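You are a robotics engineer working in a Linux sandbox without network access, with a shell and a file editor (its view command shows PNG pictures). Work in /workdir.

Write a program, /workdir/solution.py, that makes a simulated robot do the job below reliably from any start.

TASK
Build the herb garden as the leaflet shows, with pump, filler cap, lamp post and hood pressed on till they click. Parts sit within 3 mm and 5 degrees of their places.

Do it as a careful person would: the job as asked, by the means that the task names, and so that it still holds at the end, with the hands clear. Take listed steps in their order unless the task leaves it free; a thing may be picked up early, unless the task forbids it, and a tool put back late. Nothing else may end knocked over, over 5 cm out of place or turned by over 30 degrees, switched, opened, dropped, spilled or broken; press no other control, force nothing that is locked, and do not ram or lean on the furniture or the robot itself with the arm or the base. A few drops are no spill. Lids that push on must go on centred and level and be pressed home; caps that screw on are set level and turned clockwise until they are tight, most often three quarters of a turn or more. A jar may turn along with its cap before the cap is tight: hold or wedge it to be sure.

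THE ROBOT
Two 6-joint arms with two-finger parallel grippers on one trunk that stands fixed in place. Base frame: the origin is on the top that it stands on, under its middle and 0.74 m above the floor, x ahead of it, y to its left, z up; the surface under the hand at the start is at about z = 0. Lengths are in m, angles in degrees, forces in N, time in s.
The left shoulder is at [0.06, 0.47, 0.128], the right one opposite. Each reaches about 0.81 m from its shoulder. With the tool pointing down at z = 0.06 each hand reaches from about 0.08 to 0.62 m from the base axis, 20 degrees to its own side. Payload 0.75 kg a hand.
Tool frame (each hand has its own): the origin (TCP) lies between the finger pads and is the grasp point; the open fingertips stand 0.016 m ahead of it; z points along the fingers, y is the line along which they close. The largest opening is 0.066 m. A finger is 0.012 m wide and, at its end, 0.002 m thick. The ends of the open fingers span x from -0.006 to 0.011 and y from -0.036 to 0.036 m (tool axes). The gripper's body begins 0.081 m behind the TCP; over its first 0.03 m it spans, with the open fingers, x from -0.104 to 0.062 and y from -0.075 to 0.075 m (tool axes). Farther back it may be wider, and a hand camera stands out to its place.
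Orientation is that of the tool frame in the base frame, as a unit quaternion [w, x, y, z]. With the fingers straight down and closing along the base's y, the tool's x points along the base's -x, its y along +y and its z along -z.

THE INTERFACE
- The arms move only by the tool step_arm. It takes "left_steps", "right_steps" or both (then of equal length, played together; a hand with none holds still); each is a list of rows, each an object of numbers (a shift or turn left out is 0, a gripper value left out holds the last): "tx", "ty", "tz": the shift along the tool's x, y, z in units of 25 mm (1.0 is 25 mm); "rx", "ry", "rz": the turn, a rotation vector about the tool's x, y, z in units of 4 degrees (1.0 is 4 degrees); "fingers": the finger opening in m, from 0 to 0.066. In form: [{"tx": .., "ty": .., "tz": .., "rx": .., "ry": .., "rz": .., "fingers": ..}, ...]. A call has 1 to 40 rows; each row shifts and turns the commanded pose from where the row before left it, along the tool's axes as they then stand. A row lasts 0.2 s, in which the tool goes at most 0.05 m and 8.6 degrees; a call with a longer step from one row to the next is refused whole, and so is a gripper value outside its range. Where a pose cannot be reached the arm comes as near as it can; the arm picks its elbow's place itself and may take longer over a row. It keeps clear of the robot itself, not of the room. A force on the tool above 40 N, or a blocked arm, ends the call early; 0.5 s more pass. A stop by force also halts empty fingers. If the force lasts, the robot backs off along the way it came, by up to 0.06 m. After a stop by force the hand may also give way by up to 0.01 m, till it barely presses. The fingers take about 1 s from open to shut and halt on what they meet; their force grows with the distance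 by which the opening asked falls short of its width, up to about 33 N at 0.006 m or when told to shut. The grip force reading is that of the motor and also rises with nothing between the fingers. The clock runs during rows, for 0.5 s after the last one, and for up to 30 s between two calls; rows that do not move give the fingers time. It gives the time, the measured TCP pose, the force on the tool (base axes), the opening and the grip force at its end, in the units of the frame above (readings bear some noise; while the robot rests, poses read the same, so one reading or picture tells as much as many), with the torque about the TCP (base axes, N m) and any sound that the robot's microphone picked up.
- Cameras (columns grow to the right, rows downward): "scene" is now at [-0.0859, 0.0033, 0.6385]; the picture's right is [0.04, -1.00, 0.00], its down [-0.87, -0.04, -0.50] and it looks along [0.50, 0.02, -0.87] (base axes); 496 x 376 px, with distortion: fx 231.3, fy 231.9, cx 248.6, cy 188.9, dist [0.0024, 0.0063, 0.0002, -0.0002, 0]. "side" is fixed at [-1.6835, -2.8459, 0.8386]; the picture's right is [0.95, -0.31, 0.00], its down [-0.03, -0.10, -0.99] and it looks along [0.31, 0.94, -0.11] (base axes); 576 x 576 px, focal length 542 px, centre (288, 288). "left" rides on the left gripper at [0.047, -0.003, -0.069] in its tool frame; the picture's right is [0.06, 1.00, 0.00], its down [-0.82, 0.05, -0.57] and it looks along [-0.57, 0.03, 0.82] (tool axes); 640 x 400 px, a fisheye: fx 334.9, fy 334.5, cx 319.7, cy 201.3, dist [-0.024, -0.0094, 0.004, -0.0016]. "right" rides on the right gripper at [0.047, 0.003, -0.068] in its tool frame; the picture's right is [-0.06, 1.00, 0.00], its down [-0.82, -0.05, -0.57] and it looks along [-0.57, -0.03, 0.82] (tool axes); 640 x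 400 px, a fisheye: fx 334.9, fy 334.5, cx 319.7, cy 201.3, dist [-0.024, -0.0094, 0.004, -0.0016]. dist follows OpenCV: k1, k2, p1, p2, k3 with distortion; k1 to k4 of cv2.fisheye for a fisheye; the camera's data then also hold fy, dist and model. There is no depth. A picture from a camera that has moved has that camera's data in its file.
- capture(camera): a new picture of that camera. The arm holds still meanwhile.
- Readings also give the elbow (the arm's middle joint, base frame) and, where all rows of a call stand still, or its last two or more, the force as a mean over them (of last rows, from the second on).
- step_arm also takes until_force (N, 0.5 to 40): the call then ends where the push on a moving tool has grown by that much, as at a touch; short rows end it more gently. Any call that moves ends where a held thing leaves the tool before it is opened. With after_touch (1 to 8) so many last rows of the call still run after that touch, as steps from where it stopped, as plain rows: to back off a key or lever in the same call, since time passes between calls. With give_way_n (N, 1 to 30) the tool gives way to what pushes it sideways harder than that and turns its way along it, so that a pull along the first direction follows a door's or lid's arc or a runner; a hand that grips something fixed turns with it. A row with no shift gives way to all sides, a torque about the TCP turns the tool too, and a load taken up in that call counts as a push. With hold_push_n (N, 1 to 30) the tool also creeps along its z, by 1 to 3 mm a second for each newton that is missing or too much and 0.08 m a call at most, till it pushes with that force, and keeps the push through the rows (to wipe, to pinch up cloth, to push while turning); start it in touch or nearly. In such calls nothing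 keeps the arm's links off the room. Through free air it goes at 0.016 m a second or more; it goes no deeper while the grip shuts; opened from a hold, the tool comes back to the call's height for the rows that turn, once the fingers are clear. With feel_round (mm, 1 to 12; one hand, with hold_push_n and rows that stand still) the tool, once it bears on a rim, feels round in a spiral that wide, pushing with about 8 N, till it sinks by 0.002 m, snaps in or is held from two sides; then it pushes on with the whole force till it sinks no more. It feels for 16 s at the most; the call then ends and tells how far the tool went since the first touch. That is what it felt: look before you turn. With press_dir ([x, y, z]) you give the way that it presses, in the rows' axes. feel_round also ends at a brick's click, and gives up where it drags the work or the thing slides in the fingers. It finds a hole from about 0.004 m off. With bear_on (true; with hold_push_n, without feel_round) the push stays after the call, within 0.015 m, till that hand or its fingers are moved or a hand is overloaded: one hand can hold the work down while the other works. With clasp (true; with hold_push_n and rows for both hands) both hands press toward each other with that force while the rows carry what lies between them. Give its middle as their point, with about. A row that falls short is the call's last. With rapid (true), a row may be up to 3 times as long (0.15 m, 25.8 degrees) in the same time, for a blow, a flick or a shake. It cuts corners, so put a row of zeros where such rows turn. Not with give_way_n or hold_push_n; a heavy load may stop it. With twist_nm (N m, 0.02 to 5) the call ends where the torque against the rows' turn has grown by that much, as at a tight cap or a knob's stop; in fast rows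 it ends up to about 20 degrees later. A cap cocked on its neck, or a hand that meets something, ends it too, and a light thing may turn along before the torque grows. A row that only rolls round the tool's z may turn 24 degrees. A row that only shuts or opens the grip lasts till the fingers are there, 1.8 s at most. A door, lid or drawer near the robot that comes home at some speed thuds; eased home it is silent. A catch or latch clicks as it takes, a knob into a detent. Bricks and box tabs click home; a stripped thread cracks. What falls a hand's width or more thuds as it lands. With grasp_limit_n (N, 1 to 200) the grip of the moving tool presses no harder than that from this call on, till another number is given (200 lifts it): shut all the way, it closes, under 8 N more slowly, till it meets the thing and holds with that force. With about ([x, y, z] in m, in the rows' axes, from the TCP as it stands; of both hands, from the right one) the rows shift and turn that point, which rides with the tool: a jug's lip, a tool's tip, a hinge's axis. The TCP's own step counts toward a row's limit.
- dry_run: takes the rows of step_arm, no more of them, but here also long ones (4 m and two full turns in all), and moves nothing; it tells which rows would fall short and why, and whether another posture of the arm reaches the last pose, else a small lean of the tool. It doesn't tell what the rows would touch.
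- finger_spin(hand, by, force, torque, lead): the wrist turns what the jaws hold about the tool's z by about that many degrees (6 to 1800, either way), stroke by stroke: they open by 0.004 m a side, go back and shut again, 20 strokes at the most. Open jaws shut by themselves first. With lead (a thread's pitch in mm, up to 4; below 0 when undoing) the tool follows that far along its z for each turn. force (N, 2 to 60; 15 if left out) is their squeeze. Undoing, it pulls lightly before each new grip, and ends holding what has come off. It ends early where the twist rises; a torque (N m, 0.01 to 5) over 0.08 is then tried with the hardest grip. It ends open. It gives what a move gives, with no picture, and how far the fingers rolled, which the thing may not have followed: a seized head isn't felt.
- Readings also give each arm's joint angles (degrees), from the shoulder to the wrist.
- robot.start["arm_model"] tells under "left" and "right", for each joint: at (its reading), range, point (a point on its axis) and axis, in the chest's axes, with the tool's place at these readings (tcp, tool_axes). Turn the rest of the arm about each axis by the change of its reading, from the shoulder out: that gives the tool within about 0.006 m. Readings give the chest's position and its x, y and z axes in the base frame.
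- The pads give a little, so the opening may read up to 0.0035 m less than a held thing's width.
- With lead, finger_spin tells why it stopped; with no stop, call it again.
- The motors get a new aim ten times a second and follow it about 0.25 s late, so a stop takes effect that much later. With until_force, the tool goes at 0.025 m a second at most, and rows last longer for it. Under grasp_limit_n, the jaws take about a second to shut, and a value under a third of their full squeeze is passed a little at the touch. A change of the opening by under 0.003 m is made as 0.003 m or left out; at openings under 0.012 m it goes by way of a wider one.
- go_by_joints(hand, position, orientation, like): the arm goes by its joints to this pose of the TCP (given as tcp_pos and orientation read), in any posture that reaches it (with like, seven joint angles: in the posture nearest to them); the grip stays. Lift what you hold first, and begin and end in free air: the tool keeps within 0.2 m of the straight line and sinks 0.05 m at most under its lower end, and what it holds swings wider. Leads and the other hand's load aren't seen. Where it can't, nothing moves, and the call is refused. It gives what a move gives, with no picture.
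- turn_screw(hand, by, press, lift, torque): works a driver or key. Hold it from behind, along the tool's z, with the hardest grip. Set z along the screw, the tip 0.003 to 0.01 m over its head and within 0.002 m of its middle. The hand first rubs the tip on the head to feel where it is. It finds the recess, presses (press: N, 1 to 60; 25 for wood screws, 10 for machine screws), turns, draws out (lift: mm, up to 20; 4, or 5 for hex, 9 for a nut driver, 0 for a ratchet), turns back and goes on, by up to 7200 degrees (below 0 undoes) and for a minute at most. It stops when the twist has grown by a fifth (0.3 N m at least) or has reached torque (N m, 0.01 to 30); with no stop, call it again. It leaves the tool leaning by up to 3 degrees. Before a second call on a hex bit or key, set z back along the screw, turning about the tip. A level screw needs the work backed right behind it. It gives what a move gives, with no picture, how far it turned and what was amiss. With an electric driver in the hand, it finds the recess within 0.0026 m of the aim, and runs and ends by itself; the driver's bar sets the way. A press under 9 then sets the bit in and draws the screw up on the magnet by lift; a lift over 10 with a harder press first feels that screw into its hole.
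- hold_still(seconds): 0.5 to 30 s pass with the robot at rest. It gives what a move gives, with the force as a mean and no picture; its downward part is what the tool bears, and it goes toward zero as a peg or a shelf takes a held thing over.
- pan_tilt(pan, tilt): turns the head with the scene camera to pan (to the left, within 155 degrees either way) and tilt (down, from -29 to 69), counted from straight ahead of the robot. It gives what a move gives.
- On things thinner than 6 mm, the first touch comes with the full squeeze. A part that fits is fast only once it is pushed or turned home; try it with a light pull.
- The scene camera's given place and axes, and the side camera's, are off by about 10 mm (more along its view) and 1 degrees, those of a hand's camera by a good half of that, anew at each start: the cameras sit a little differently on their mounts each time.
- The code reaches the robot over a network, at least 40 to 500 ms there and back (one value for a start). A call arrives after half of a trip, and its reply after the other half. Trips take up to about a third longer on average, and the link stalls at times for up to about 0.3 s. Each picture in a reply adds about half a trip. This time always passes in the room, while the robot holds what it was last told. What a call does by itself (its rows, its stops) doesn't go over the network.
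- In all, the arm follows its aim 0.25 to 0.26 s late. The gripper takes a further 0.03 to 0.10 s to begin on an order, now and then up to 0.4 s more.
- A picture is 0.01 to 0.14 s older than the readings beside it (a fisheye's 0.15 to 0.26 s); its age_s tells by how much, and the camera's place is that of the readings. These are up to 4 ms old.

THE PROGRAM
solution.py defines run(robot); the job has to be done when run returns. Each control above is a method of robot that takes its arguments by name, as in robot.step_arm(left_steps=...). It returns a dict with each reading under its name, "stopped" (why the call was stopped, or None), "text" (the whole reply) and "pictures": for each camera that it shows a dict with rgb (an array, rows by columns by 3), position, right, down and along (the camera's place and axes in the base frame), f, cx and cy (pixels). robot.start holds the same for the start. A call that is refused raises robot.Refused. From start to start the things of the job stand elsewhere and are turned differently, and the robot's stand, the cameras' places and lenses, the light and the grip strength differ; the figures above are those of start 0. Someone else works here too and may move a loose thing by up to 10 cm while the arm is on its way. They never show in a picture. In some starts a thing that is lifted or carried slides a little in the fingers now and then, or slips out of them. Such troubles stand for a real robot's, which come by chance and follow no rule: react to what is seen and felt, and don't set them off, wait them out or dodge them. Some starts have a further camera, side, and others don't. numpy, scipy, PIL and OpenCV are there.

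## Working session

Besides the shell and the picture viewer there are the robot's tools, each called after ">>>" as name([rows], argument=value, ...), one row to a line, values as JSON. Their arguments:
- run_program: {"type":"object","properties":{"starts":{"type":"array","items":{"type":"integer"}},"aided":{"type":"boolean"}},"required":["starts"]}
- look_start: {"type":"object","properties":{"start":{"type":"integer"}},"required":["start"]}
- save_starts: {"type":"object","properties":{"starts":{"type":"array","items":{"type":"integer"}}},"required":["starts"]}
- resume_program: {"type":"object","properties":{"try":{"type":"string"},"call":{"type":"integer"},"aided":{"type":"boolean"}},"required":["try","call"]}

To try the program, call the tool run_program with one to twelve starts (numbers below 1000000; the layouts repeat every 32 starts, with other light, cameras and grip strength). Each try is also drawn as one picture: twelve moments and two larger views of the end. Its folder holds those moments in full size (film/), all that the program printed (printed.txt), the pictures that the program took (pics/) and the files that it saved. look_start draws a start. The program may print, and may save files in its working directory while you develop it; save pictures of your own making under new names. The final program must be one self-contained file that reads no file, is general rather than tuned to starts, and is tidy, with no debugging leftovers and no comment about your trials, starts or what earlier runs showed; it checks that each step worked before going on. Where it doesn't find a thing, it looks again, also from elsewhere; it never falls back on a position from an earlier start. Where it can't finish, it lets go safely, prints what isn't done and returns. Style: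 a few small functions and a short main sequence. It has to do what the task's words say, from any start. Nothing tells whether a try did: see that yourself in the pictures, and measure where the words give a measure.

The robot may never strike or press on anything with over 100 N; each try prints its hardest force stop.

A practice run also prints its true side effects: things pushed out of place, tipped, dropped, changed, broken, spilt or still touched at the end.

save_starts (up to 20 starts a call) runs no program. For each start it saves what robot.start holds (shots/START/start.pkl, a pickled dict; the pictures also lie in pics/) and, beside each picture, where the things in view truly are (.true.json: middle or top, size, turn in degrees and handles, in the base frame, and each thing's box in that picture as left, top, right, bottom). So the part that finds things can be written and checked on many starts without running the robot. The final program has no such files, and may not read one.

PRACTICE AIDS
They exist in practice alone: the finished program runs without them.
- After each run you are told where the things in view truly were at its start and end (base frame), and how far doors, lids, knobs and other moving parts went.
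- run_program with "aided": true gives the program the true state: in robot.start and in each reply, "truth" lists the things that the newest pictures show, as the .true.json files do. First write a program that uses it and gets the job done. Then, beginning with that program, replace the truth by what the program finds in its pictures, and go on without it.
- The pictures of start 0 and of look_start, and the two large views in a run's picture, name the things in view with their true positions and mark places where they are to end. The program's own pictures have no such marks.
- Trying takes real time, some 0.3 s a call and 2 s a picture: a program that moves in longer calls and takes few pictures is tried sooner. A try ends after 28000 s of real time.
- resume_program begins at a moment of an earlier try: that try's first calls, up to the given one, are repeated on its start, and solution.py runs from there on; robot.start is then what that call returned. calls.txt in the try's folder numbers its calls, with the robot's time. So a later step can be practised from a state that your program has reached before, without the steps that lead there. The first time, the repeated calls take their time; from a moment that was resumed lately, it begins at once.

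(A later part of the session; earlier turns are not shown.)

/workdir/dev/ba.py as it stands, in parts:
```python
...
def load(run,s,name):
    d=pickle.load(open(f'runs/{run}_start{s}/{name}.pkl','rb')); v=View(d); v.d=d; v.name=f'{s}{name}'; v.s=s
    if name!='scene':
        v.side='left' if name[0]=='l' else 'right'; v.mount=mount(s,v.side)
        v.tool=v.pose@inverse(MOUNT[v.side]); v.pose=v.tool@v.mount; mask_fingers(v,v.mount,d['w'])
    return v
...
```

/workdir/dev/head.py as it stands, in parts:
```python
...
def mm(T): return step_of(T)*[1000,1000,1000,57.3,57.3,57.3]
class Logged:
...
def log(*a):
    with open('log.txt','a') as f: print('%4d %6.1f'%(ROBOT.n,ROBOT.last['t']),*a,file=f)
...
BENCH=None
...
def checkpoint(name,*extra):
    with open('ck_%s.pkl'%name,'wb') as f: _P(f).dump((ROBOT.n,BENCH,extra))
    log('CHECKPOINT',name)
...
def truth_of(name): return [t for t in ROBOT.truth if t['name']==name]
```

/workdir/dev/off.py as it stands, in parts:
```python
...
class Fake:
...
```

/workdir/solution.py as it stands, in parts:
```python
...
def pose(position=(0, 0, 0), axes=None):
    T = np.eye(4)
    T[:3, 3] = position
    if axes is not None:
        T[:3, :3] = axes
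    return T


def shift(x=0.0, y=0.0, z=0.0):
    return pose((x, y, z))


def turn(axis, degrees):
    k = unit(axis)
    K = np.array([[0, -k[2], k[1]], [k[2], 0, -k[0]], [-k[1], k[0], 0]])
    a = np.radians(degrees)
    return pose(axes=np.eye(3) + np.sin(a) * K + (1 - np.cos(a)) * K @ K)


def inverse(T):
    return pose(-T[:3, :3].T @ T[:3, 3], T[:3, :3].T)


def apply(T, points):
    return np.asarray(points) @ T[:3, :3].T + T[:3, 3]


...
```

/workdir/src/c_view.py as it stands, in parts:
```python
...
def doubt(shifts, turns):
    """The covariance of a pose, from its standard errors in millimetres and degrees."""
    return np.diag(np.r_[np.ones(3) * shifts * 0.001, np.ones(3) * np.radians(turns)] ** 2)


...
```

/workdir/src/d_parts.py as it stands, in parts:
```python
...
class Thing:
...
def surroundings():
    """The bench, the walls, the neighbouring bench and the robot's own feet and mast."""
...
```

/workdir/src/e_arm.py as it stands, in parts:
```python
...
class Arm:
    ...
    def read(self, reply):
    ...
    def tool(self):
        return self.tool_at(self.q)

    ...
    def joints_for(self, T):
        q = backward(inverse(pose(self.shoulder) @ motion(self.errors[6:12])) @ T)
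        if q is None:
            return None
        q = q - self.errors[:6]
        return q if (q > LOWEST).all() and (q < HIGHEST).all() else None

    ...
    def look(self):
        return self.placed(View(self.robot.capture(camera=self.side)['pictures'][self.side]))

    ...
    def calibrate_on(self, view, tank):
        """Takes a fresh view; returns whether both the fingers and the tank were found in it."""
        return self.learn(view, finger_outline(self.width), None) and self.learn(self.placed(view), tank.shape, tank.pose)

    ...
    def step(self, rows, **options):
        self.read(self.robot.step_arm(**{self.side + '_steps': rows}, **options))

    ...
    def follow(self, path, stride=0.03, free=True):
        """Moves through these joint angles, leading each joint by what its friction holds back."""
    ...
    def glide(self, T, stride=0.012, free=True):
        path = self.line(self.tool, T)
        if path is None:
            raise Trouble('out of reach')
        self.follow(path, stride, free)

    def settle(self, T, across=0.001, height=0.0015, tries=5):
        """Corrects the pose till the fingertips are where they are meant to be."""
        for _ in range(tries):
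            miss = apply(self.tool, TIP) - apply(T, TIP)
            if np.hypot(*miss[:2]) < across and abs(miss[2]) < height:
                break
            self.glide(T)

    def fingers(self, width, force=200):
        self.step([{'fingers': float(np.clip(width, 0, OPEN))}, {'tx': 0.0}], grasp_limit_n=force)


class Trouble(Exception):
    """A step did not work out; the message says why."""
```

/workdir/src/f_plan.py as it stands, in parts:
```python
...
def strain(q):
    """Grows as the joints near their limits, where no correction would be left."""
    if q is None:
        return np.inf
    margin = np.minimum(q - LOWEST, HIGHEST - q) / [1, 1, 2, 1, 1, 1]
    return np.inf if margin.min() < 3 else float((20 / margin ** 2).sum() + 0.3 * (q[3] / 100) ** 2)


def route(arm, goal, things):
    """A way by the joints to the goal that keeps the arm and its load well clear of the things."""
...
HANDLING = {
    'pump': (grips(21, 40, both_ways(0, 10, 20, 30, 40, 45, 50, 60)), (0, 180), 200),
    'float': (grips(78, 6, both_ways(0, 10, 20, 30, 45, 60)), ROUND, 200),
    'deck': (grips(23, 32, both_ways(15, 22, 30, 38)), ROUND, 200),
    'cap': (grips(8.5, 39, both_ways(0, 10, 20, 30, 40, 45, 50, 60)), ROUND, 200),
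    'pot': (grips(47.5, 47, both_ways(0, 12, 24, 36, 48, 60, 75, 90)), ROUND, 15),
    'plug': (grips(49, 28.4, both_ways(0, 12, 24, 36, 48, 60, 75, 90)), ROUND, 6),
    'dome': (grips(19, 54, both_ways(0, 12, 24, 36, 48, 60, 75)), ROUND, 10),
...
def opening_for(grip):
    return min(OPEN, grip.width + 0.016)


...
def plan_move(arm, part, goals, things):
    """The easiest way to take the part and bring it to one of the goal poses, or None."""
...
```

```bash
cd /workdir; cat dev/e2.py dev/lib0.py dev/t1.py dev/t2.py dev/t4.py dev/m11.py; ls start0/pics runs/004_start4 | head -80
```

```text
def run(robot):
    L, Rr = Arm(robot,'left'), Arm(robot,'right')
    rng=np.random.default_rng(1)
    jgo(Rr,[0.25,-0.45,0.28],DOWN); jgo(L,[0.25,0.45,0.28],DOWN)
    r=robot.capture(camera='scene'); d=dict(r['pictures']['scene']); d['truth']=r.get('truth'); pickle.dump(d,open('scene.pkl','wb'))
    for a,sg in ((Rr,-1),(L,1)):
        k=0
        views=[([0.28,0.25,0.2],-45,15,-30),([0.28,0.15,0.2],-55,0,-30),([0.28,0.05,0.17],-60,0,-30),([0.28,0.0,0.14],-60,10,-30),([0.28,0.0,0.14],-60,10,60),([0.22,0.0,0.18],-70,10,70),
               ([0.16,0.02,0.2],-75,0,75),([0.2,0.1,0.26],-70,-10,40),([0.33,0.02,0.15],-60,15,-110),([0.36,0.0,0.15],-60,30,-120),([0.42,0.05,0.14],-50,20,-40),([0.43,0.02,0.11],-50,25,-100),([0.42,0.1,0.15],-45,10,45),
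               ([0.45,0.25,0.2],-30,0,-80),([0.45,0.35,0.15],-20,-10,-90),([0.35,0.35,0.25],-20,-20,-60),([0.2,0.3,0.15],-50,-10,30),([0.14,0.25,0.15],-70,-10,70),([0.3,0.3,0.14],-35,-20,-40),([0.35,0.38,0.15],-20,0,140)]
        for p,yaw,pitch,roll in views:
            if jgo(a,[p[0],sg*p[1],p[2]],tool(sg*yaw,pitch,sg*roll)): a.snap('%s%02d'%(a.side[0],k))
            k+=1
        jgo(a,[0.25,sg*0.45,0.28],DOWN)
    # friction
    jgo(L,[0.28,0.05,0.17],tool(-60,0,60))
    for ax in range(3):
        for st in [1]*6+[-1]*8+[1]*2:
            p=L.cp.copy(); p[ax]+=st*0.002; L.go(p)
    for amp in (0.008,0.005,0.012):
      for off in ([0.03,0,0],[0,0.03,0],[0,0,0.05],[0,0,-0.02]):
        p=L.cp.copy(); L.go(p+off); L.go(p)
        poses=[(p+amp*(1-k/8)*(-1)**k*np.array([0.6,0.3,1]),L.cR) for k in range(9)]
        r=robot.step_arm(left_steps=rows_through(L.cp,L.cR,poses)); L.take(r); print('dither',amp,((L.p-L.cp)*1000).round(1),Rot.from_matrix(L.R@L.cR.T).as_rotvec(degrees=True).round(1))
    for k in range(4):
        r=robot.hold_still(seconds=2); L.take(r); print('hold',((L.p-L.cp)*1000).round(1))
    for w in (0.05,0.04,0.03,0.02,0.01,0.0):
        r=robot.step_arm(left_steps=[{'fingers':w}],right_steps=[{'fingers':w}]); L.take(r); Rr.take(r); print(w,L.w,Rr.w,r['left_gripper_force'])
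        L.snap('fl%02d'%(w*1000)); Rr.snap('fr%02d'%(w*1000))
import time, pickle, os
import numpy as np, cv2
from scipy.spatial.transform import Rotation as Rot
np.set_printoptions(precision=4, suppress=True, linewidth=200)
DOWN = np.diag([-1.0, 1.0, -1.0])
def rz(d): return Rot.from_euler('z', d, degrees=True).as_matrix()
def ry(d): return Rot.from_euler('y', d, degrees=True).as_matrix()
def rx(d): return Rot.from_euler('x', d, degrees=True).as_matrix()
def qmat(q): return Rot.from_quat([q[1], q[2], q[3], q[0]]).as_matrix()
LOG=[]
class Arm:
    def __init__(s, robot, side):
        s.robot, s.side = robot, side
        s.take(robot.start); s.cp, s.cR = s.p.copy(), s.R.copy()
    def take(s, r):
        s.r = r; k = s.side + '_'
        s.p = np.array(r[k+'tcp_pos']); s.R = qmat(r[k+'orientation'])
        s.F = np.array(r[k+'ft_force']); s.w = r[k+'gripper_width']; s.q = r[k+'joint angles']
    def rows(s, p, R, step=0.04, turn=8, fingers=None):
        rv = Rot.from_matrix(s.cR.T @ R).as_rotvec(degrees=True)
        n = int(max(1, np.ceil(np.linalg.norm(p - s.cp)/step), np.ceil(np.linalg.norm(rv)/turn)))
        out = []; d = (p - s.cp)/n
        for i in range(n):
            t = s.cR.T @ d / 0.025
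            row = dict(tx=t[0], ty=t[1], tz=t[2], rx=rv[0]/n/4, ry=rv[1]/n/4, rz=rv[2]/n/4)
            row = {k: float(v) for k, v in row.items()}
            if fingers is not None: row['fingers'] = fingers
            out.append(row)
            s.cp = s.cp + d; s.cR = s.cR @ Rot.from_rotvec(rv/n, degrees=True).as_matrix()
        return out
    def go(s, p, R=None, step=0.04, turn=8, fingers=None, pad=0, **kw):
        R = s.cR if R is None else R
        rows = s.rows(np.array(p, float), R, step, turn, fingers) + [{'tx':0.0}]*pad
        for i in range(0, len(rows), 40):
            t0=time.time()
            r = s.robot.step_arm(**{s.side+'_steps': rows[i:i+40]}, **kw)
            s.take(r)
        print(s.side, 't%.1f'%r['t'], 'cmd', s.cp, 'err mm', ((s.p - s.cp)*1000).round(1), 'rot', Rot.from_matrix(s.R @ s.cR.T).as_rotvec(degrees=True).round(1), 'F', s.F, 'w', s.w, r['stopped'], list(r.get('pictures', {})), 'rt %.1f'%(time.time()-t0))
        return r
    def snap(s, name, cam=None):
        cam = cam or s.side
        t0=time.time()
        r = s.robot.capture(camera=cam)
        pic = r['pictures'][cam]
        d = dict(pic); d['p']=s.p; d['R']=s.R; d['q']=s.q; d['w']=s.w; d['truth']=r.get('truth')
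        pickle.dump(d, open(name+'.pkl','wb'))
        return r
exec(open('dev/off.py').read())
t0=time.time(); bad=[]
for s in range(32):
  for side in ('left','right'):
    r=Fake(s); a=Arm(r,side); v=View(r.start['pictures'][side]); ok=a.learn(v,finger_outline(a.width),None)
    T=v.pose@inverse(a.mount()); f=fit(finger_outline(a.width),T,[v],doubt(0.1,0.01),(2,))
    print(s,side,ok,'%.2f'%f.share,f.count,a.errors[12:]*[1000,1000,1000,57,57,57],np.sqrt(np.diag(a.error_doubt))[12:]*[1000,1000,1000,57,57,57])
    if abs(a.errors[17])>0.0165: bad.append(draw(v,[type('o',(),dict(pose=T,shape=finger_outline(a.width)))],0.8,f'{s}{side}'))
print(time.time()-t0)
if bad: sheet(bad[:9],3)
exec(open('dev/off.py').read())
def setup(a,d):
    a.q=np.delete(d['q'],2)*a.signs; o=backward(pose(d['p']-a.shoulder,d['R'])); a.q=(a.q+o)/2; a.width=d['w']
tank=Thing('tank',shift(0.2557,-0.001,0.016)); ARM={}
for s in (0,4,16):
  for side in ('left','right'):
    t0=time.time(); a=Arm(Fake(s),side); out=[]
    for k in (1,7,5,0,2,6,8,4,3,9,10,11,12,13,18):
        d=pickle.load(open(f'runs/004_start{s}/{side[0]}{k:02d}.pkl','rb')); setup(a,d); v=View(d); before=a.tool
        ok=a.calibrate_on(v,tank); f=fit(tank.shape,tank.pose,[a.placed(v)],doubt(2,0.5),(3,2))
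        out.append('%d:%s%.2f/%d %.1f'%(k,'' if ok else 'X',f.share,f.count,np.linalg.norm((a.tool-before)[:3,3])*1000))
    print(s,side,'  '.join(out)); print('   ',a.errors[:6],a.errors[6:]*([1000]*3+[57]*3)*1 if 0 else a.errors[6:]*np.array(([1000]*3+[57]*3)*2),'%.1fs'%(time.time()-t0)); ARM[s,side]=a
    print('    finger res',np.mean([a.misfit(*x[:3])[0] for x in a.sightings if x[1] is None],0)*[1000,1000,1000,57,57,57],'tank res',np.std([a.misfit(*x[:3])[0] for x in a.sightings if x[1] is not None],0)*[1000,1000,1000,57,57,57])
pickle.dump({k:a.errors for k,a in ARM.items()},open('tmp/err4.pkl','wb'))
exec(open('dev/off.py').read())
ims=[]
for s in range(32):
    r=Fake(s); v=View(r.start['pictures']['scene']); t0=time.time()
    f=find_flat(SHAPES['tank'],[v],BOARD_TOP,np.arange(0.15,0.48,0.012),np.arange(-0.2,0.2,0.012),range(-32,33,4))
    f=fit(SHAPES['tank'],f.pose,[v],doubt(15,1.2),(4,3,2,2)); T=levelled(f.pose,BOARD_TOP); tank=Thing('tank',T); v.pose=T@inverse(f.pose)@v.pose
    b=find_flat(SHAPES['board'],[v],0,T[0,3]+np.arange(0.02,0.16,0.01),T[1,3]+np.arange(-0.1,0.1,0.01),heading(T[:3,0])+np.arange(-6,7,2),[tank])
    l=find_flat(SHAPES['leaflet'],[v],0,np.arange(0.45,0.62,0.012),np.arange(-0.25,0.25,0.012),range(-12,13,4),[tank])
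    print(s,'%.2f'%f.share,f.count,mm(f.pose),'board %.2f'%b.share,mm(inverse(T)@b.pose),'leaflet %.2f'%l.share,mm(inverse(T)@l.pose)[[0,1,5]],'%.1fs'%(time.time()-t0))
exec(open('dev/off.py').read())
from scipy.optimize import least_squares
E=pickle.load(open('tmp/err4.pkl','rb'))
def V(run,s,n):
    d=pickle.load(open(f'runs/{run}_start{s}/{n}.pkl','rb')); side='left' if n[0] in 'l' else 'right'
    a=Arm(Fake(s),side); a.errors=E[s,side]; a.q=np.delete(d['q'],2)*a.signs; a.width=d['w']; return a.placed(View(d))
if __name__=='__main__':
    tank=Thing('tank',shift(0.2557,-0.001,0.016)); ims=[]
    for s in (0,4):
        v=View(pickle.load(open(f'runs/004_start{s}/scene.pkl','rb')))
        f=fit_from_afar(tank.shape,tank.pose,v,doubt(15,1)); v.pose=tank.pose@inverse(f.pose)@v.pose; print(f.share)
        im=draw(v,[tank],2); ims.append(im)
    sheet(ims,2)
    for s,c in ((0,[(361,61),(636,66),(379,260),(611,264)]),(4,[(400,150),(626,150),(414,308),(608,309)])):
        v=View(pickle.load(open(f'runs/004_start{s}/scene.pkl','rb')))
        f=fit_from_afar(tank.shape,tank.pose,v,doubt(15,1)); v.pose=tank.pose@inverse(f.pose)@v.pose
        def P(p): x,y,w,dx,h=p; return np.array([[x+dx,y+w,h],[x+dx,y-w,h],[x,y+w,0.002],[x,y-w,0.002]])
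        r=least_squares(lambda p:(v.project(P(p))-(np.array(c)/2-0.25)).ravel(),[.53,0,.2,.1,.25]); print(r.x*1000,r.fun)
runs/004_start4:
calls.txt
film
film.png
fl00.pkl
fl10.pkl
fl20.pkl
fl30.pkl
fl40.pkl
fl50.pkl
fr00.pkl
fr10.pkl
fr20.pkl
fr30.pkl
fr40.pkl
fr50.pkl
l00.pkl
l01.pkl
l02.pkl
l03.pkl
l04.pkl
l05.pkl
l06.pkl
l07.pkl
l08.pkl
l09.pkl
l10.pkl
l11.pkl
l12.pkl
l13.pkl
l14.pkl
l15.pkl
l16.pkl
l17.pkl
l18.pkl
l19.pkl
pics
printed.txt
r00.pkl
r01.pkl
r02.pkl
r03.pkl
r04.pkl
r05.pkl
r06.pkl
r07.pkl
r08.pkl
r09.pkl
r10.pkl
r11.pkl
r12.pkl
r13.pkl
r14.pkl
r15.pkl
r16.pkl
r17.pkl
r18.pkl
r19.pkl
scene.pkl
solution.py

start0/pics:
000_left.json
000_left.png
000_right.json
000_right.png
000_scene.json
000_scene.png
000_side.json
000_side.png
```

>>> look_start(start=4)

```text
t: 0.0
left_tcp_pos: [0.3049, 0.1811, 0.2501]
left_orientation: [-0.003, 0.0, 1.0, 0.004]
left_ft_force: [0.0, 1.1, 0.3]
left_moment: [-0.01, 0.01, 0.04]
left_gripper_width: 0.0659
left_gripper_force: 0.0
left_joint angles: [49.8, 4.3, 0.0, 80.5, 0.0, 95.8, 49.7]
left_elbow: [0.1129, 0.407, 0.4228]
right_tcp_pos: [0.3457, -0.0767, 0.2482]
right_orientation: [-0.004, -0.001, 1.0, -0.006]
right_ft_force: [0.8, 0.1, 0.4]
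right_moment: [-0.01, -0.02, -0.02]
right_gripper_width: 0.0659
right_gripper_force: 0.1
right_joint angles: [54.0, 30.5, 0.0, 41.7, 0.0, 108.6, 53.9]
right_elbow: [0.1802, -0.3051, 0.3561]
chest position: [-0.0001, 0.0001, 0.1281]
chest axes: [[1.0, 0.0, 0.0], [0.0, 1.0, 0.0], [0.0, 0.0, 1.0]]
head pan, tilt: [0.0, 56.2]
pictures: runs/006_start4/pics/000_scene.png, runs/006_start4/pics/000_right.png, runs/006_start4/pics/000_left.png, runs/006_start4/pics/000_side.png
```

```bash
cd /workdir; python dev/mont.py tmp/a.png 2 1.3 0 runs/006_start4/pics/000_scene.png runs/006_start4/pics/000_side.png runs/006_start4/pics/000_left.png runs/006_start4/pics/000_right.png; cat dev/mont.py; python - <<'E'
import json
for t in json.load(open('/workdir/shots/4/pics/000_scene.true.json')): print(t)
E
```

```text
import sys, pickle, cv2, numpy as np
# usage: mont.py out cols scale rot files...
out, cols, sc, rot = sys.argv[1], int(sys.argv[2]), float(sys.argv[3]), int(sys.argv[4])
ims=[]
for f in sys.argv[5:]:
    im = pickle.load(open(f,'rb'))['rgb'][:,:,::-1].copy() if f.endswith('.pkl') else cv2.imread(f)
    if rot: im=im[::-1,::-1].copy()
    im=cv2.resize(im,None,fx=sc,fy=sc,interpolation=cv2.INTER_CUBIC if sc>1 else cv2.INTER_AREA)
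    cv2.putText(im,f.split('/')[-1][:-4],(5,18),0,0.55,(0,255,255),2)
    ims.append(im)
h=max(i.shape[0] for i in ims); w=max(i.shape[1] for i in ims)
ims=[cv2.copyMakeBorder(i,0,h-i.shape[0],0,w-i.shape[1],0) for i in ims]
while len(ims)%cols: ims.append(ims[0]*0)
cv2.imwrite(out,np.vstack([np.hstack(ims[i:i+cols]) for i in range(0,len(ims),cols)]))
time_s
things
```

View /workdir/tmp/a.png

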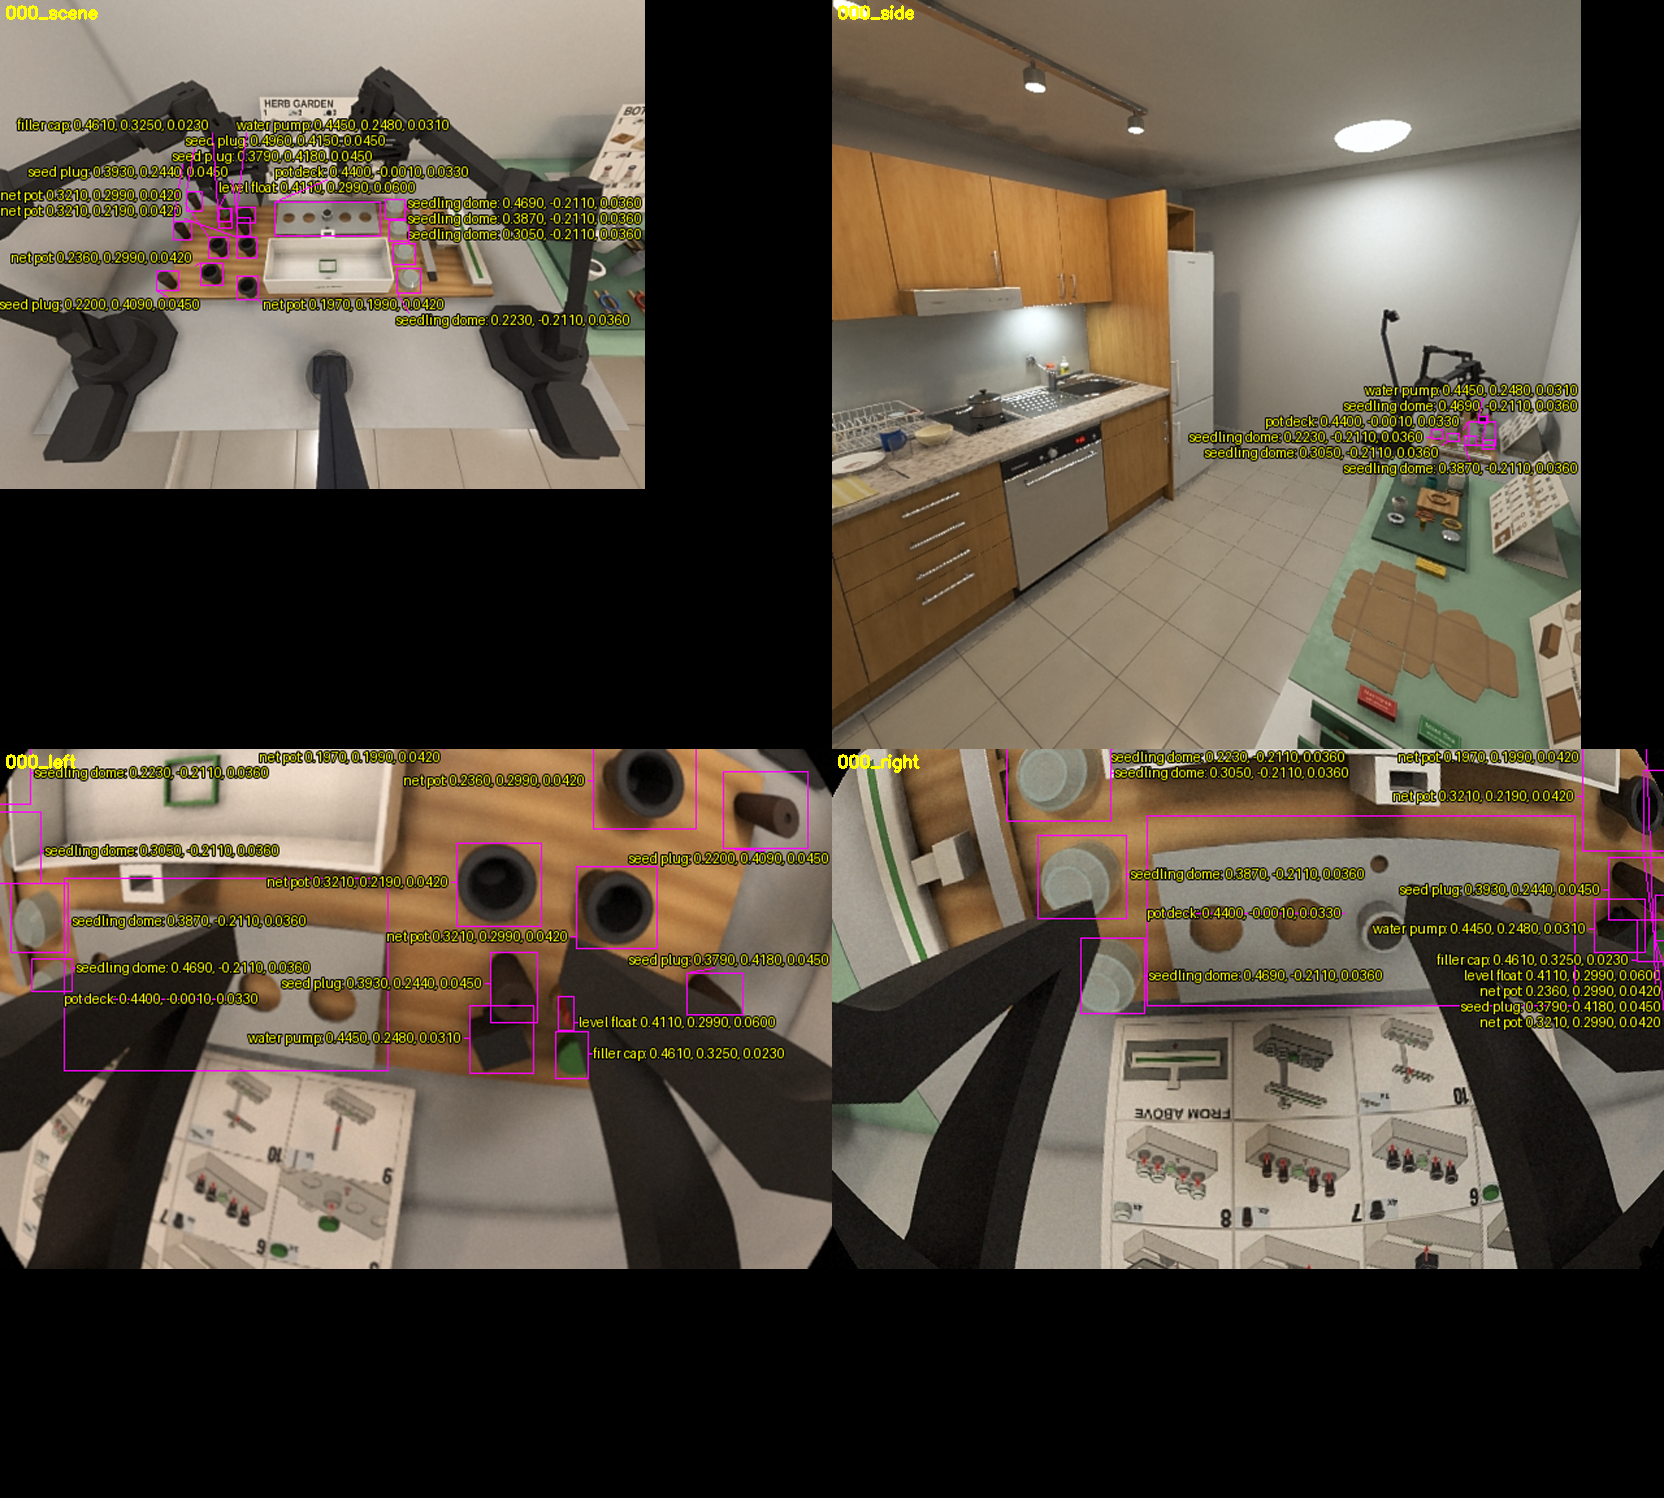

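```bash
cd /workdir; cat dev/lib1.py; python - <<'E'
import json
d=json.load(open('/workdir/shots/4/pics/000_scene.true.json'))
for t in d['things']: print({k:v for k,v in t.items() if k!='box'})
E
tail -5 runs/005*/calls.txt | cut -c1-200 | head -20
```

```text
def rows_through(p0, R0, poses):
    out=[]
    for p,R in poses:
        t=R0.T@(p-p0)/0.025; rv=Rot.from_matrix(R0.T@R).as_rotvec(degrees=True)/4
        out.append(dict(zip(('tx','ty','tz','rx','ry','rz'),map(float,[*t,*rv])))); p0,R0=p,R
    return out
def jgo(a, p, R, quiet=True, pad=1):
    p=np.array(p,float); q0=ik(a.side,a.cp,a.cR); q1=ik(a.side,p,R)
    if q1 is None: print('unreachable',p); return False
    n=2
    while True:
        poses=[fk(a.side,q0+(q1-q0)*k/n) for k in range(1,n)]+[(p,R)]
        rows=rows_through(a.cp,a.cR,poses)
        if all(np.linalg.norm([r['tx'],r['ty'],r['tz']])<1.6 and np.linalg.norm([r['rx'],r['ry'],r['rz']])<2 for r in rows): break
        n+=1
    rows+=[{'tx':0.0}]*pad
    for i in range(0,len(rows),40):
        r=a.robot.step_arm(**{a.side+'_steps':rows[i:i+40]}); a.take(r)
    a.cp,a.cR=p,R
    print(a.side,'cmd',p,'err',((a.p-a.cp)*1000).round(1),Rot.from_matrix(a.R@a.cR.T).as_rotvec(degrees=True).round(1),r['stopped'])
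    return True
def tool(yaw,pitch,roll=0): return rz(yaw)@ry(-pitch)@rz(roll)@DOWN
{'name': 'level float', 'centre': [0.411, 0.299, 0.06], 'size': [0.018, 0.018, 0.088], 'yaw': -90.0, 'tilt': 0, 'foot_top_z': [0.016, 0.104]}
{'name': 'pot deck', 'centre': [0.44, -0.001, 0.033], 'size': [0.31, 0.124, 0.034], 'yaw': -90.0, 'tilt': 0, 'foot_top_z': [0.016, 0.05]}
{'name': 'net pot', 'centre': [0.197, 0.199, 0.042], 'size': [0.047, 0.047, 0.051], 'yaw': 111.0, 'tilt': 0, 'foot_top_z': [0.016, 0.067]}
{'name': 'seed plug', 'centre': [0.22, 0.409, 0.045], 'size': [0.029, 0.029, 0.058], 'yaw': 48.0, 'tilt': 0, 'foot_top_z': [0.016, 0.074]}
{'name': 'seedling dome', 'centre': [0.223, -0.211, 0.036], 'size': [0.054, 0.054, 0.04], 'yaw': -90.0, 'tilt': 0, 'foot_top_z': [0.016, 0.056]}
{'name': 'net pot', 'centre': [0.236, 0.299, 0.042], 'size': [0.047, 0.047, 0.051], 'yaw': -90.0, 'tilt': 0, 'foot_top_z': [0.016, 0.067]}
{'name': 'seed plug', 'centre': [0.393, 0.244, 0.045], 'size': [0.029, 0.029, 0.058], 'yaw': -70.0, 'tilt': 0, 'foot_top_z': [0.016, 0.074]}
{'name': 'seedling dome', 'centre': [0.305, -0.211, 0.036], 'size': [0.054, 0.054, 0.04], 'yaw': -90.0, 'tilt': 0, 'foot_top_z': [0.016, 0.056]}
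{'name': 'net pot', 'centre': [0.321, 0.219, 0.042], 'size': [0.047, 0.047, 0.051], 'yaw': -90.0, 'tilt': 0, 'foot_top_z': [0.016, 0.067]}
{'name': 'seed plug', 'centre': [0.379, 0.418, 0.045], 'size': [0.029, 0.029, 0.058], 'yaw': 8.0, 'tilt': 0, 'foot_top_z': [0.016, 0.074]}
{'name': 'seedling dome', 'centre': [0.387, -0.211, 0.036], 'size': [0.054, 0.054, 0.04], 'yaw': -90.0, 'tilt': 0, 'foot_top_z': [0.016, 0.056]}
{'name': 'net pot', 'centre': [0.321, 0.299, 0.042], 'size': [0.047, 0.047, 0.051], 'yaw': -90.0, 'tilt': 0, 'foot_top_z': [0.016, 0.067]}
{'name': 'seed plug', 'centre': [0.496, 0.415, 0.045], 'size': [0.029, 0.029, 0.058], 'yaw': -163.0, 'tilt': 0, 'foot_top_z': [0.016, 0.074]}
{'name': 'seedling dome', 'centre': [0.469, -0.211, 0.036], 'size': [0.054, 0.054, 0.04], 'yaw': -90.0, 'tilt': 0, 'foot_top_z': [0.016, 0.056]}
{'name': 'water pump', 'centre': [0.445, 0.248, 0.031], 'size': [0.04, 0.03, 0.046], 'yaw': -60.0, 'tilt': 90, 'foot_top_z': [0.016, 0.046]}
{'name': 'filler cap', 'centre': [0.461, 0.325, 0.023], 'size': [0.039, 0.039, 0.014], 'yaw': -61.0, 'tilt': 0, 'foot_top_z': [0.016, 0.03]}tail: option used in invalid context -- 5
```

```bash
cd /workdir; cat > src/h_job.py <<'E'


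# ---------------------------------------------------------------- the bench

# Where the left hand stands to look at the tank: place beside it, bearing, lean and roll.
CALIBRATION = [((0.025, 0.15, 0.185), -55, 0, -30), ((0.075, 0.02, 0.135), -60, 15, -110),
               ((0.165, 0.05, 0.125), -50, 20, -40), ((0.025, 0, 0.125), -60, 10, 60),
               ((-0.095, 0.02, 0.185), -75, 0, 75), ((-0.055, 0.1, 0.245), -70, -10, 40),
               ((0.025, 0.25, 0.185), -45, 15, -30)]


class Bench:
    """The arms and all that is known to stand round them."""

    def __init__(self, robot):
        self.robot = robot
        self.arms = [Arm(robot, 'left'), Arm(robot, 'right')]
        self.things = surroundings()
        self.tank = None

    def without(self, *things):
        return [thing for thing in self.things if thing not in things]

    def add(self, kind, T):
        self.things.append(Thing(kind, T))
        return self.things[-1]

    def move(self, arm, q):
        arm.follow(route(arm, q, self.without(arm.load)))
        if arm.stopped:
            raise Trouble('the %s arm was stopped on its way' % arm.side)

    def park(self, arm):
        q = arm.joints_for(shift(0.27, 0.44 * arm.outward, 0.28) @ DOWN)
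        if np.abs(q - arm.q).max() > 8:
            self.move(arm, q)

    def call_on(self, arm):
        for other in self.arms:
            if other is not arm:
                self.park(other)

    def calibrate(self, arm):
        self.call_on(arm)
        side, good = arm.outward, 0
        for (x, y, z), bearing, lean, roll in CALIBRATION:
            place = pose(apply(self.tank.pose, (x, side * y, z)))
            q = arm.joints_for(place @ turn(Z, side * bearing) @ turn(Y, -lean) @ turn(Z, side * roll) @ DOWN)
            if strain(q) < np.inf:
                self.move(arm, q)
                good += arm.calibrate_on(arm.look(), self.tank)
        if good < 4:
            raise Trouble('the %s hand does not see the tank' % arm.side)
E
cat > dev/aid.py <<'E'
KINDS={'level float':'float','pot deck':'deck','net pot':'pot','seed plug':'plug','seedling dome':'dome','water pump':'pump','filler cap':'cap'}
HALF={'float':44,'deck':17,'pot':25.5,'plug':29,'dome':20,'pump':23,'cap':7}
def true_pose(t):
    k=KINDS[t['name']]
    T=pose(t['centre'])@turn(Z,t['yaw'])@turn(X,t['tilt'])
    if k in('pump','deck'): T=T@turn(Z,90)
    return k,T@shift(z=-HALF[k]/1000)
def aided_bench(robot):
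    global ROBOT,BENCH
    ROBOT=Logged(robot); BENCH=b=Bench(ROBOT)
    f=truth_of('level float')[0]['centre']
    b.tank=b.add('tank',shift(f[0]-0.1553,f[1]-0.300,BOARD_TOP))
    b.board=b.add('board',b.tank.pose@shift(0.0902,-0.0053,-BOARD_TOP)); b.add('leaflet',shift(0.52,b.tank.pose[1,3],0))
    for t in ROBOT.truth: b.add(*true_pose(t))
    b.add('post',shift(0.2195,b.tank.pose[1,3]-0.275,0.028)@turn(Y,90))
    return b
def say_truth(part,label=''):
    c=[(np.linalg.norm(np.array(t['centre'])-part.middle),t) for t in ROBOT.truth if KINDS[t['name']]==part.kind]
    if c:
        t=min(c,key=lambda x:x[0])[1]; log('   truth',label,part.kind,'rel tank',(np.array(t['centre'])-BENCH.tank.pose[:3,3])*1000,'foot',(t['foot_top_z'][0]-BOARD_TOP)*1000,'yaw',t['yaw'],'tilt',t['tilt'],'belief-truth',(apply(part.pose,[0,0,HALF[part.kind]/1000])-t['centre'])*1000)
def miss(arm,T): return (apply(arm.tool,TIP)-apply(T,TIP))*1000
E
cat > dev/x1.py <<'E'
def take(b,plan,part):
    arm,T=plan.arm,part.pose@plan.grip.pose
    b.call_on(arm)
    if arm.width<OPEN-0.003: arm.fingers(OPEN)
    b.move(arm,arm.joints_for(shift(z=0.04)@T)); log('hover',miss(arm,shift(z=0.04)@T))
    v=arm.look(); f=fit(part.shape,part.pose,[v],doubt(2,1),others=b.without(part)); log('  look: %.2f %d'%(f.share,f.count),(f.pose-part.pose)[:3,3]*1000)
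    if opening_for(plan.grip)<OPEN: arm.fingers(opening_for(plan.grip))
    n=ROBOT.n; arm.glide(shift(z=0.018)@T); log('near',miss(arm,shift(z=0.018)@T)); arm.settle(shift(z=0.018)@T,height=0.004); arm.glide(T); log('at',miss(arm,T)); arm.settle(T); log('settled',miss(arm,T),ROBOT.n-n)
    arm.fingers(0,HANDLING[part.kind][2]); log('gripped w %.1f'%(arm.width*1000),'F',ROBOT.last[arm.side+'_gripper_force'],miss(arm,T))
    arm.load,arm.held=part,inverse(arm.tool)@part.pose
    arm.held[1,3]-=(arm.held@plan.grip.pose)[1,3]
    arm.glide(shift(z=0.05)@T); log('lifted',miss(arm,shift(z=0.05)@T),'w %.1f'%(arm.width*1000))
def in_hand(b,arm):
    part=arm.load; v=arm.look(); g=arm.tool@arm.held
    f=fit(part.shape,g,[v],doubt(2,3)); log('  in hand: %.2f %d'%(f.share,f.count),mm(inverse(g)@f.pose)); part.pose=g; say_truth(part,'prior'); part.pose=f.pose; say_truth(part,'fit')
    if f.share>0.6: arm.held=inverse(arm.tool)@f.pose
    return v
def put(b,plan,part,depth,force):
    arm=plan.arm; goal=plan.goal
    def at(h): return shift(z=h)@goal@inverse(arm.held)
    b.move(arm,arm.joints_for(at(depth+0.03))); v=in_hand(b,arm)
    arm.glide(at(depth+0.004)); log('above',miss(arm,at(depth+0.004))); arm.settle(at(depth+0.004),0.0006); log('above',miss(arm,at(depth+0.004)),arm.force)
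    for h in np.arange(depth-0.003,-0.008,-0.006):
        arm.glide(at(h),free=False); log('down to %.1f'%(h*1000),miss(arm,at(0)),arm.force,arm.stopped)
        if miss(arm,at(h))[2]>3.5: break
    if force:
        arm.step([{'tx':0.0}]*5,hold_push_n=force,feel_round=3,press_dir=list(map(float,-arm.tool[2,:3]))); log('felt',miss(arm,at(0)),arm.force,arm.stopped)
        arm.aim=arm.q+lag(arm.q,0)
    in_hand(b,arm)
    arm.fingers(opening_for(plan.grip)); log('opened',miss(arm,at(0))); arm.load=None
    arm.glide(shift(z=0.02)@arm.tool); arm.glide(shift(z=0.04)@arm.tool); log('left',miss(arm,at(0))); arm.look(); part.pose=goal; say_truth(part,'END')
def do(b,kind,place,depth,force,spins=None):
    part=[t for t in b.things if t.kind==kind and not hasattr(t,'done')][0]
    spins=spins or HANDLING[kind][1]
    goals=[b.tank.pose@pose(np.array(place)/1000)@turn(Z,a) for a in spins]
    t0=time.process_time(); plans=[p for p in (plan_move(arm,part,goals,b.without(part)) for arm in b.arms) if p]
    log('=====',kind,[(p.arm.side,round(p.cost,2),mm(p.grip.pose)) for p in plans],'cpu %.1f'%(time.process_time()-t0))
    if not plans: return
    plan=min(plans,key=lambda p:p.cost); take(b,plan,part); put(b,plan,part,depth,force); part.done=1; checkpoint(kind)
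def run(robot):
    b=aided_bench(robot)
    try:
        for arm in b.arms[::-1]:
            b.calibrate(arm); log('calibrated',arm.errors*np.array([1]*6+([1000]*3+[57]*3)*2),len(arm.sightings))
        checkpoint('cal')
        do(b,'pump',(16,0,4),0.0045,20)
        do(b,'float',(-43,0,4),0.024,5)
        do(b,'deck',(0,0,66),0.027,5,(0,))
        do(b,'cap',(0,0,88.5),0.012,25)
        do(b,'pot',(0,118,37),0.041,0)
        do(b,'plug',(0,118,42),0.046,0)
        do(b,'dome',(0,118,78),0.021,0)
    except Exception:
        log(traceback.format_exc())
    log('cpu',time.process_time())
E
cat > dev/build.sh <<'E'
#!/bin/bash
cd /workdir; cat src/[a-z]_*.py "$@" > solution.py; python -m py_compile solution.py && wc -l solution.py
E
chmod +x dev/build.sh; dev/build.sh dev/head.py dev/aid.py dev/x1.py
cat > dev/sim.py <<'E'
# crude offline stand-in: runs planning only
exec(open('dev/off.py').read()); exec(open('dev/aid.py').read())
def offline(s):
    r=Fake(s); b=Bench(r); T=json.load(open(f'shots/{s}/pics/000_scene.true.json'))['things']
    f=[t for t in T if t['name']=='level float'][0]['centre']
    b.tank=b.add('tank',shift(f[0]-0.1553,f[1]-0.300,BOARD_TOP))
    b.board=b.add('board',b.tank.pose@shift(0.0902,-0.0053,-BOARD_TOP)); b.add('leaflet',shift(0.52,b.tank.pose[1,3],0))
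    for t in T: b.add(*true_pose(t))
    b.add('post',shift(0.2195,b.tank.pose[1,3]-0.275,0.028)@turn(Y,90)); return b
E
python - <<'E'
exec(open('/workdir/dev/sim.py').read())
for s in (4,21):
    b=offline(s)
    for kind,place,spins in (('pump',(16,0,4),None),('float',(-43,0,4),None),('deck',(0,0,66),(0,)),('cap',(0,0,88.5),None),('pot',(0,118,37),None),('plug',(0,118,42),None),('dome',(0,118,78),None),('pot',(0,-118,37),None),('post',(76,0,49),None)):
        part=[t for t in b.things if t.kind==kind and not hasattr(t,'done')][0]
        goals=[b.tank.pose@pose(np.array(place)/1000)@turn(Z,a) for a in spins or HANDLING[kind][1]]
        t0=time.time(); plans=[p for p in (plan_move(arm,part,goals,b.without(part)) for arm in b.arms) if p]
        print(s,kind,[(p.arm.side,round(p.cost,2),round(p.grip.cost,2)) for p in plans],'%.1fs'%(time.time()-t0))
        part.pose=goals[0]; part.done=1
    for arm in b.arms:
      for (x, y, z), bearing, lean, roll in CALIBRATION:
        side=arm.outward; place = pose(apply(b.tank.pose, (x, side * y, z)))
        q = arm.joints_for(place @ turn(Z, side * bearing) @ turn(Y, -lean) @ turn(Z, side * roll) @ DOWN)
        t0=time.time(); 
        if q is not None: p=route(arm,q,offline(s).things); arm.q=q
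        print(q,strain(q),'%.2f'%(time.time()-t0))
E
```

```text
1035 solution.py
4 pump [] 0.1s
4 float [('left', np.float64(0.9), 0.03)] 0.6s
4 deck [('left', np.float64(0.9), 0.06), ('right', np.float64(0.9), 0.06)] 0.3s
4 cap [('left', np.float64(2.01), 0.0)] 0.6s
4 pot [('left', np.float64(2.72), 0.0)] 1.4s
4 plug [] 0.7s
4 dome [('right', np.float64(1.72), 0.16)] 0.7s
4 pot [] 0.6s
4 post [('right', np.float64(3.05), 1.56)] 0.1s
[-55.49   5.96  87.73   0.    86.31  29.51] 0.04174997844354214 0.06
[-58.92  23.98  72.49  -0.3   68.53 111.16] 0.05050327913479888 0.06
[-49.33  26.9   70.73  -0.26  62.38  40.75] 0.04839852799317113 0.06
[-65.24  26.56  69.53   0.95  73.95 -65.42] 0.05172673840214955 0.08
[-77.4   20.89  66.47   0.    92.64 -77.4 ] 0.07156798985674719 0.06
[-69.29  15.39  63.77   0.13 110.84 -39.25] 0.34210781288665276 0.05
[-45.05 -18.15 115.34   0.01  67.82  29.95] 0.04313692817887213 0.14
[ 55.3    5.61  88.18   0.    86.21 -29.7 ] 0.04140035990582706 0.06
[  58.78   23.58   73.13    0.34   68.29 -111.31] 0.04980372895279409 0.05
[ 49.16  26.54  71.31   0.33  62.15 -40.94] 0.04778914717074941 0.06
[65.13 26.13 70.24 -0.93 73.67 65.31] 0.05073499703197594 0.08
[77.34 20.4  67.22  0.   92.38 77.34] 0.07006153052685285 0.05
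[ 69.18  14.92  64.46  -0.15 110.62  39.14] 0.3256837044439267 0.04
[ 44.7  -18.45 115.6    0.08  67.85 -30.32] 0.04346054189896147 0.04
21 pump [('left', np.float64(0.88), 0.0)] 0.1s
21 float [('left', np.float64(0.9), 0.03)] 0.4s
21 deck [('left', np.float64(0.9), 0.06), ('right', np.float64(0.9), 0.06)] 0.3s
21 cap [('left', np.float64(2.03), 0.0)] 0.6s
21 pot [] 0.6s
21 plug [] 0.8s
21 dome [('right', np.float64(1.72), 0.16)] 0.7s
21 pot [] 0.5s
21 post [('right', np.float64(3.05), 1.56)] 0.0s
[-55.5    5.92  87.76   0.    86.32  29.5 ] 0.04173997164770641 0.04
[-58.93  23.94  72.54  -0.3   68.52 111.14] 0.05044003741460442 0.04
[-49.34  26.85  70.78  -0.26  62.37  40.74] 0.04832489145449845 0.04
[-65.25  26.52  69.58   0.95  73.94 -65.44] 0.05166002105795598 0.05
[-77.43  20.85  66.5    0.    92.64 -77.43] 0.07153343296101139 0.04
[-69.31  15.36  63.8    0.13 110.84 -39.27] 0.34234912900192155 0.03
[-45.06 -18.2  115.36   0.02  67.84  29.93] 0.04316843513853587 0.10
[ 55.33   5.6   88.18   0.    86.22 -29.67] 0.04142225099002565 0.04
[  58.81   23.58   73.12    0.33   68.31 -111.28] 0.04980482283031944 0.04
[ 49.18  26.52  71.31   0.32  62.16 -40.92] 0.04777214841759593 0.04
[65.15 26.13 70.22 -0.93 73.69 65.34] 0.050759319421144415 0.05
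[77.37 20.41 67.18  0.   92.41 77.37] 0.07016302964424431 0.04
[ 69.21  14.93  64.43  -0.15 110.64  39.17] 0.32735189013582366 0.03
[ 44.75 -18.47 115.59   0.07  67.87 -30.27] 0.04346266217326744 0.04
```

```bash
cd /workdir; sed -i "s/'plug': (grips(49,/'plug': (grips(51,/" src/f_plan.py; sed -i "s/do(b,'pot',(0,118,37),0.041,0)/do(b,'pot',(0,118,40),0.038,0)/; s/do(b,'plug',(0,118,42),0.046,0)/do(b,'plug',(0,118,46),0.042,0)/" dev/x1.py; python - <<'E'
exec(open('/workdir/dev/sim.py').read())
for s in (4,21,16,9):
    b=offline(s); out=[]
    for kind,place,spins in (('pump',(16,0,4),None),('float',(-43,0,4),None),('deck',(0,0,66),(0,)),('cap',(0,0,88.5),None),('pot',(0,-118,40),None),('pot',(0,-56,40),None),('pot',(0,56,40),None),('pot',(0,118,40),None),('plug',(0,-118,46),None),('plug',(0,-56,46),None),('plug',(0,56,46),None),('dome',(0,118,78),None),('dome',(0,56,78),None),('dome',(0,-56,78),None),('dome',(0,-118,78),None),('post',(76,0,49),None)):
        part=[t for t in b.things if t.kind==kind and not hasattr(t,'done')][0]
        goals=[b.tank.pose@pose(np.array(place)/1000)@turn(Z,a) for a in spins or HANDLING[kind][1]]
        t0=time.time(); plans=[p for p in (plan_move(arm,part,goals,b.without(part)) for arm in b.arms) if p]
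        out.append('%s%d %s %.1fs'%(kind,place[1],['%s %.2f %.2f'%(p.arm.side[0],p.cost,p.grip.cost) for p in plans],time.time()-t0))
        part.pose=goals[0]; part.done=1
    print(s,' | '.join(out))
E
dev/build.sh dev/head.py dev/aid.py dev/x1.py
```

```text
4 pump0 [] 0.1s | float0 ['l 0.90 0.03'] 0.5s | deck0 ['l 0.90 0.06', 'r 0.90 0.06'] 0.4s | cap0 ['l 2.01 0.00'] 0.6s | pot-118 ['l 2.25 0.16'] 0.8s | pot-56 ['l 1.74 0.04'] 0.5s | pot56 ['l 1.40 0.00'] 1.0s | pot118 ['l 1.38 0.00'] 0.7s | plug-118 [] 0.4s | plug-56 [] 0.6s | plug56 ['l 3.30 0.00'] 0.7s | dome118 ['r 1.73 0.16'] 0.8s | dome56 ['r 1.27 0.04'] 0.7s | dome-56 ['r 1.13 0.00'] 0.7s | dome-118 ['r 1.12 0.00'] 0.6s | post0 ['r 2.13 0.56'] 0.0s
21 pump0 ['l 0.88 0.00'] 0.1s | float0 ['l 0.90 0.03'] 0.4s | deck0 ['l 0.90 0.06', 'r 0.90 0.06'] 0.3s | cap0 ['l 2.03 0.00'] 0.6s | pot-118 ['l 4.05 0.36'] 0.5s | pot-56 ['l 1.76 0.04'] 0.5s | pot56 ['l 1.42 0.00'] 0.7s | pot118 ['l 1.36 0.00'] 0.7s | plug-118 [] 0.5s | plug-56 [] 0.6s | plug56 ['l 3.29 0.00'] 0.7s | dome118 ['r 1.73 0.16'] 0.8s | dome56 ['r 1.27 0.04'] 0.7s | dome-56 ['r 1.13 0.00'] 0.7s | dome-118 ['r 1.13 0.00'] 0.6s | post0 ['r 2.13 0.56'] 0.0s
16 pump0 [] 0.0s | float0 ['l 0.90 0.03'] 0.4s | deck0 ['l 0.90 0.06', 'r 0.90 0.06'] 0.3s | cap0 ['l 2.01 0.00'] 0.7s | pot-118 ['l 2.20 0.16'] 0.7s | pot-56 ['l 1.76 0.04'] 0.6s | pot56 ['l 1.41 0.00'] 0.8s | pot118 ['l 1.45 0.00'] 0.7s | plug-118 [] 0.6s | plug-56 [] 0.6s | plug56 ['l 3.30 0.00'] 0.7s | dome118 ['r 1.73 0.16'] 0.8s | dome56 ['r 1.27 0.04'] 0.7s | dome-56 ['r 1.13 0.00'] 0.7s | dome-118 ['r 1.12 0.00'] 0.6s | post0 ['r 2.13 0.56'] 0.0s
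9 pump0 [] 0.0s | float0 ['l 0.90 0.03'] 0.4s | deck0 ['l 0.90 0.06', 'r 0.90 0.06'] 0.3s | cap0 ['l 2.01 0.00'] 0.6s | pot-118 ['l 2.19 0.16', 'r 4.27 0.64'] 0.6s | pot-56 ['l 1.78 0.04'] 0.6s | pot56 ['l 1.38 0.00'] 0.5s | pot118 ['l 1.40 0.00'] 0.6s | plug-118 [] 0.5s | plug-56 [] 0.5s | plug56 ['l 3.30 0.00'] 0.7s | dome118 ['r 1.73 0.16'] 0.8s | dome56 ['r 1.27 0.04'] 0.7s | dome-56 ['r 1.13 0.00'] 0.7s | dome-118 ['r 1.12 0.00'] 0.6s | post0 ['r 2.13 0.56'] 0.0s
1035 solution.py
```

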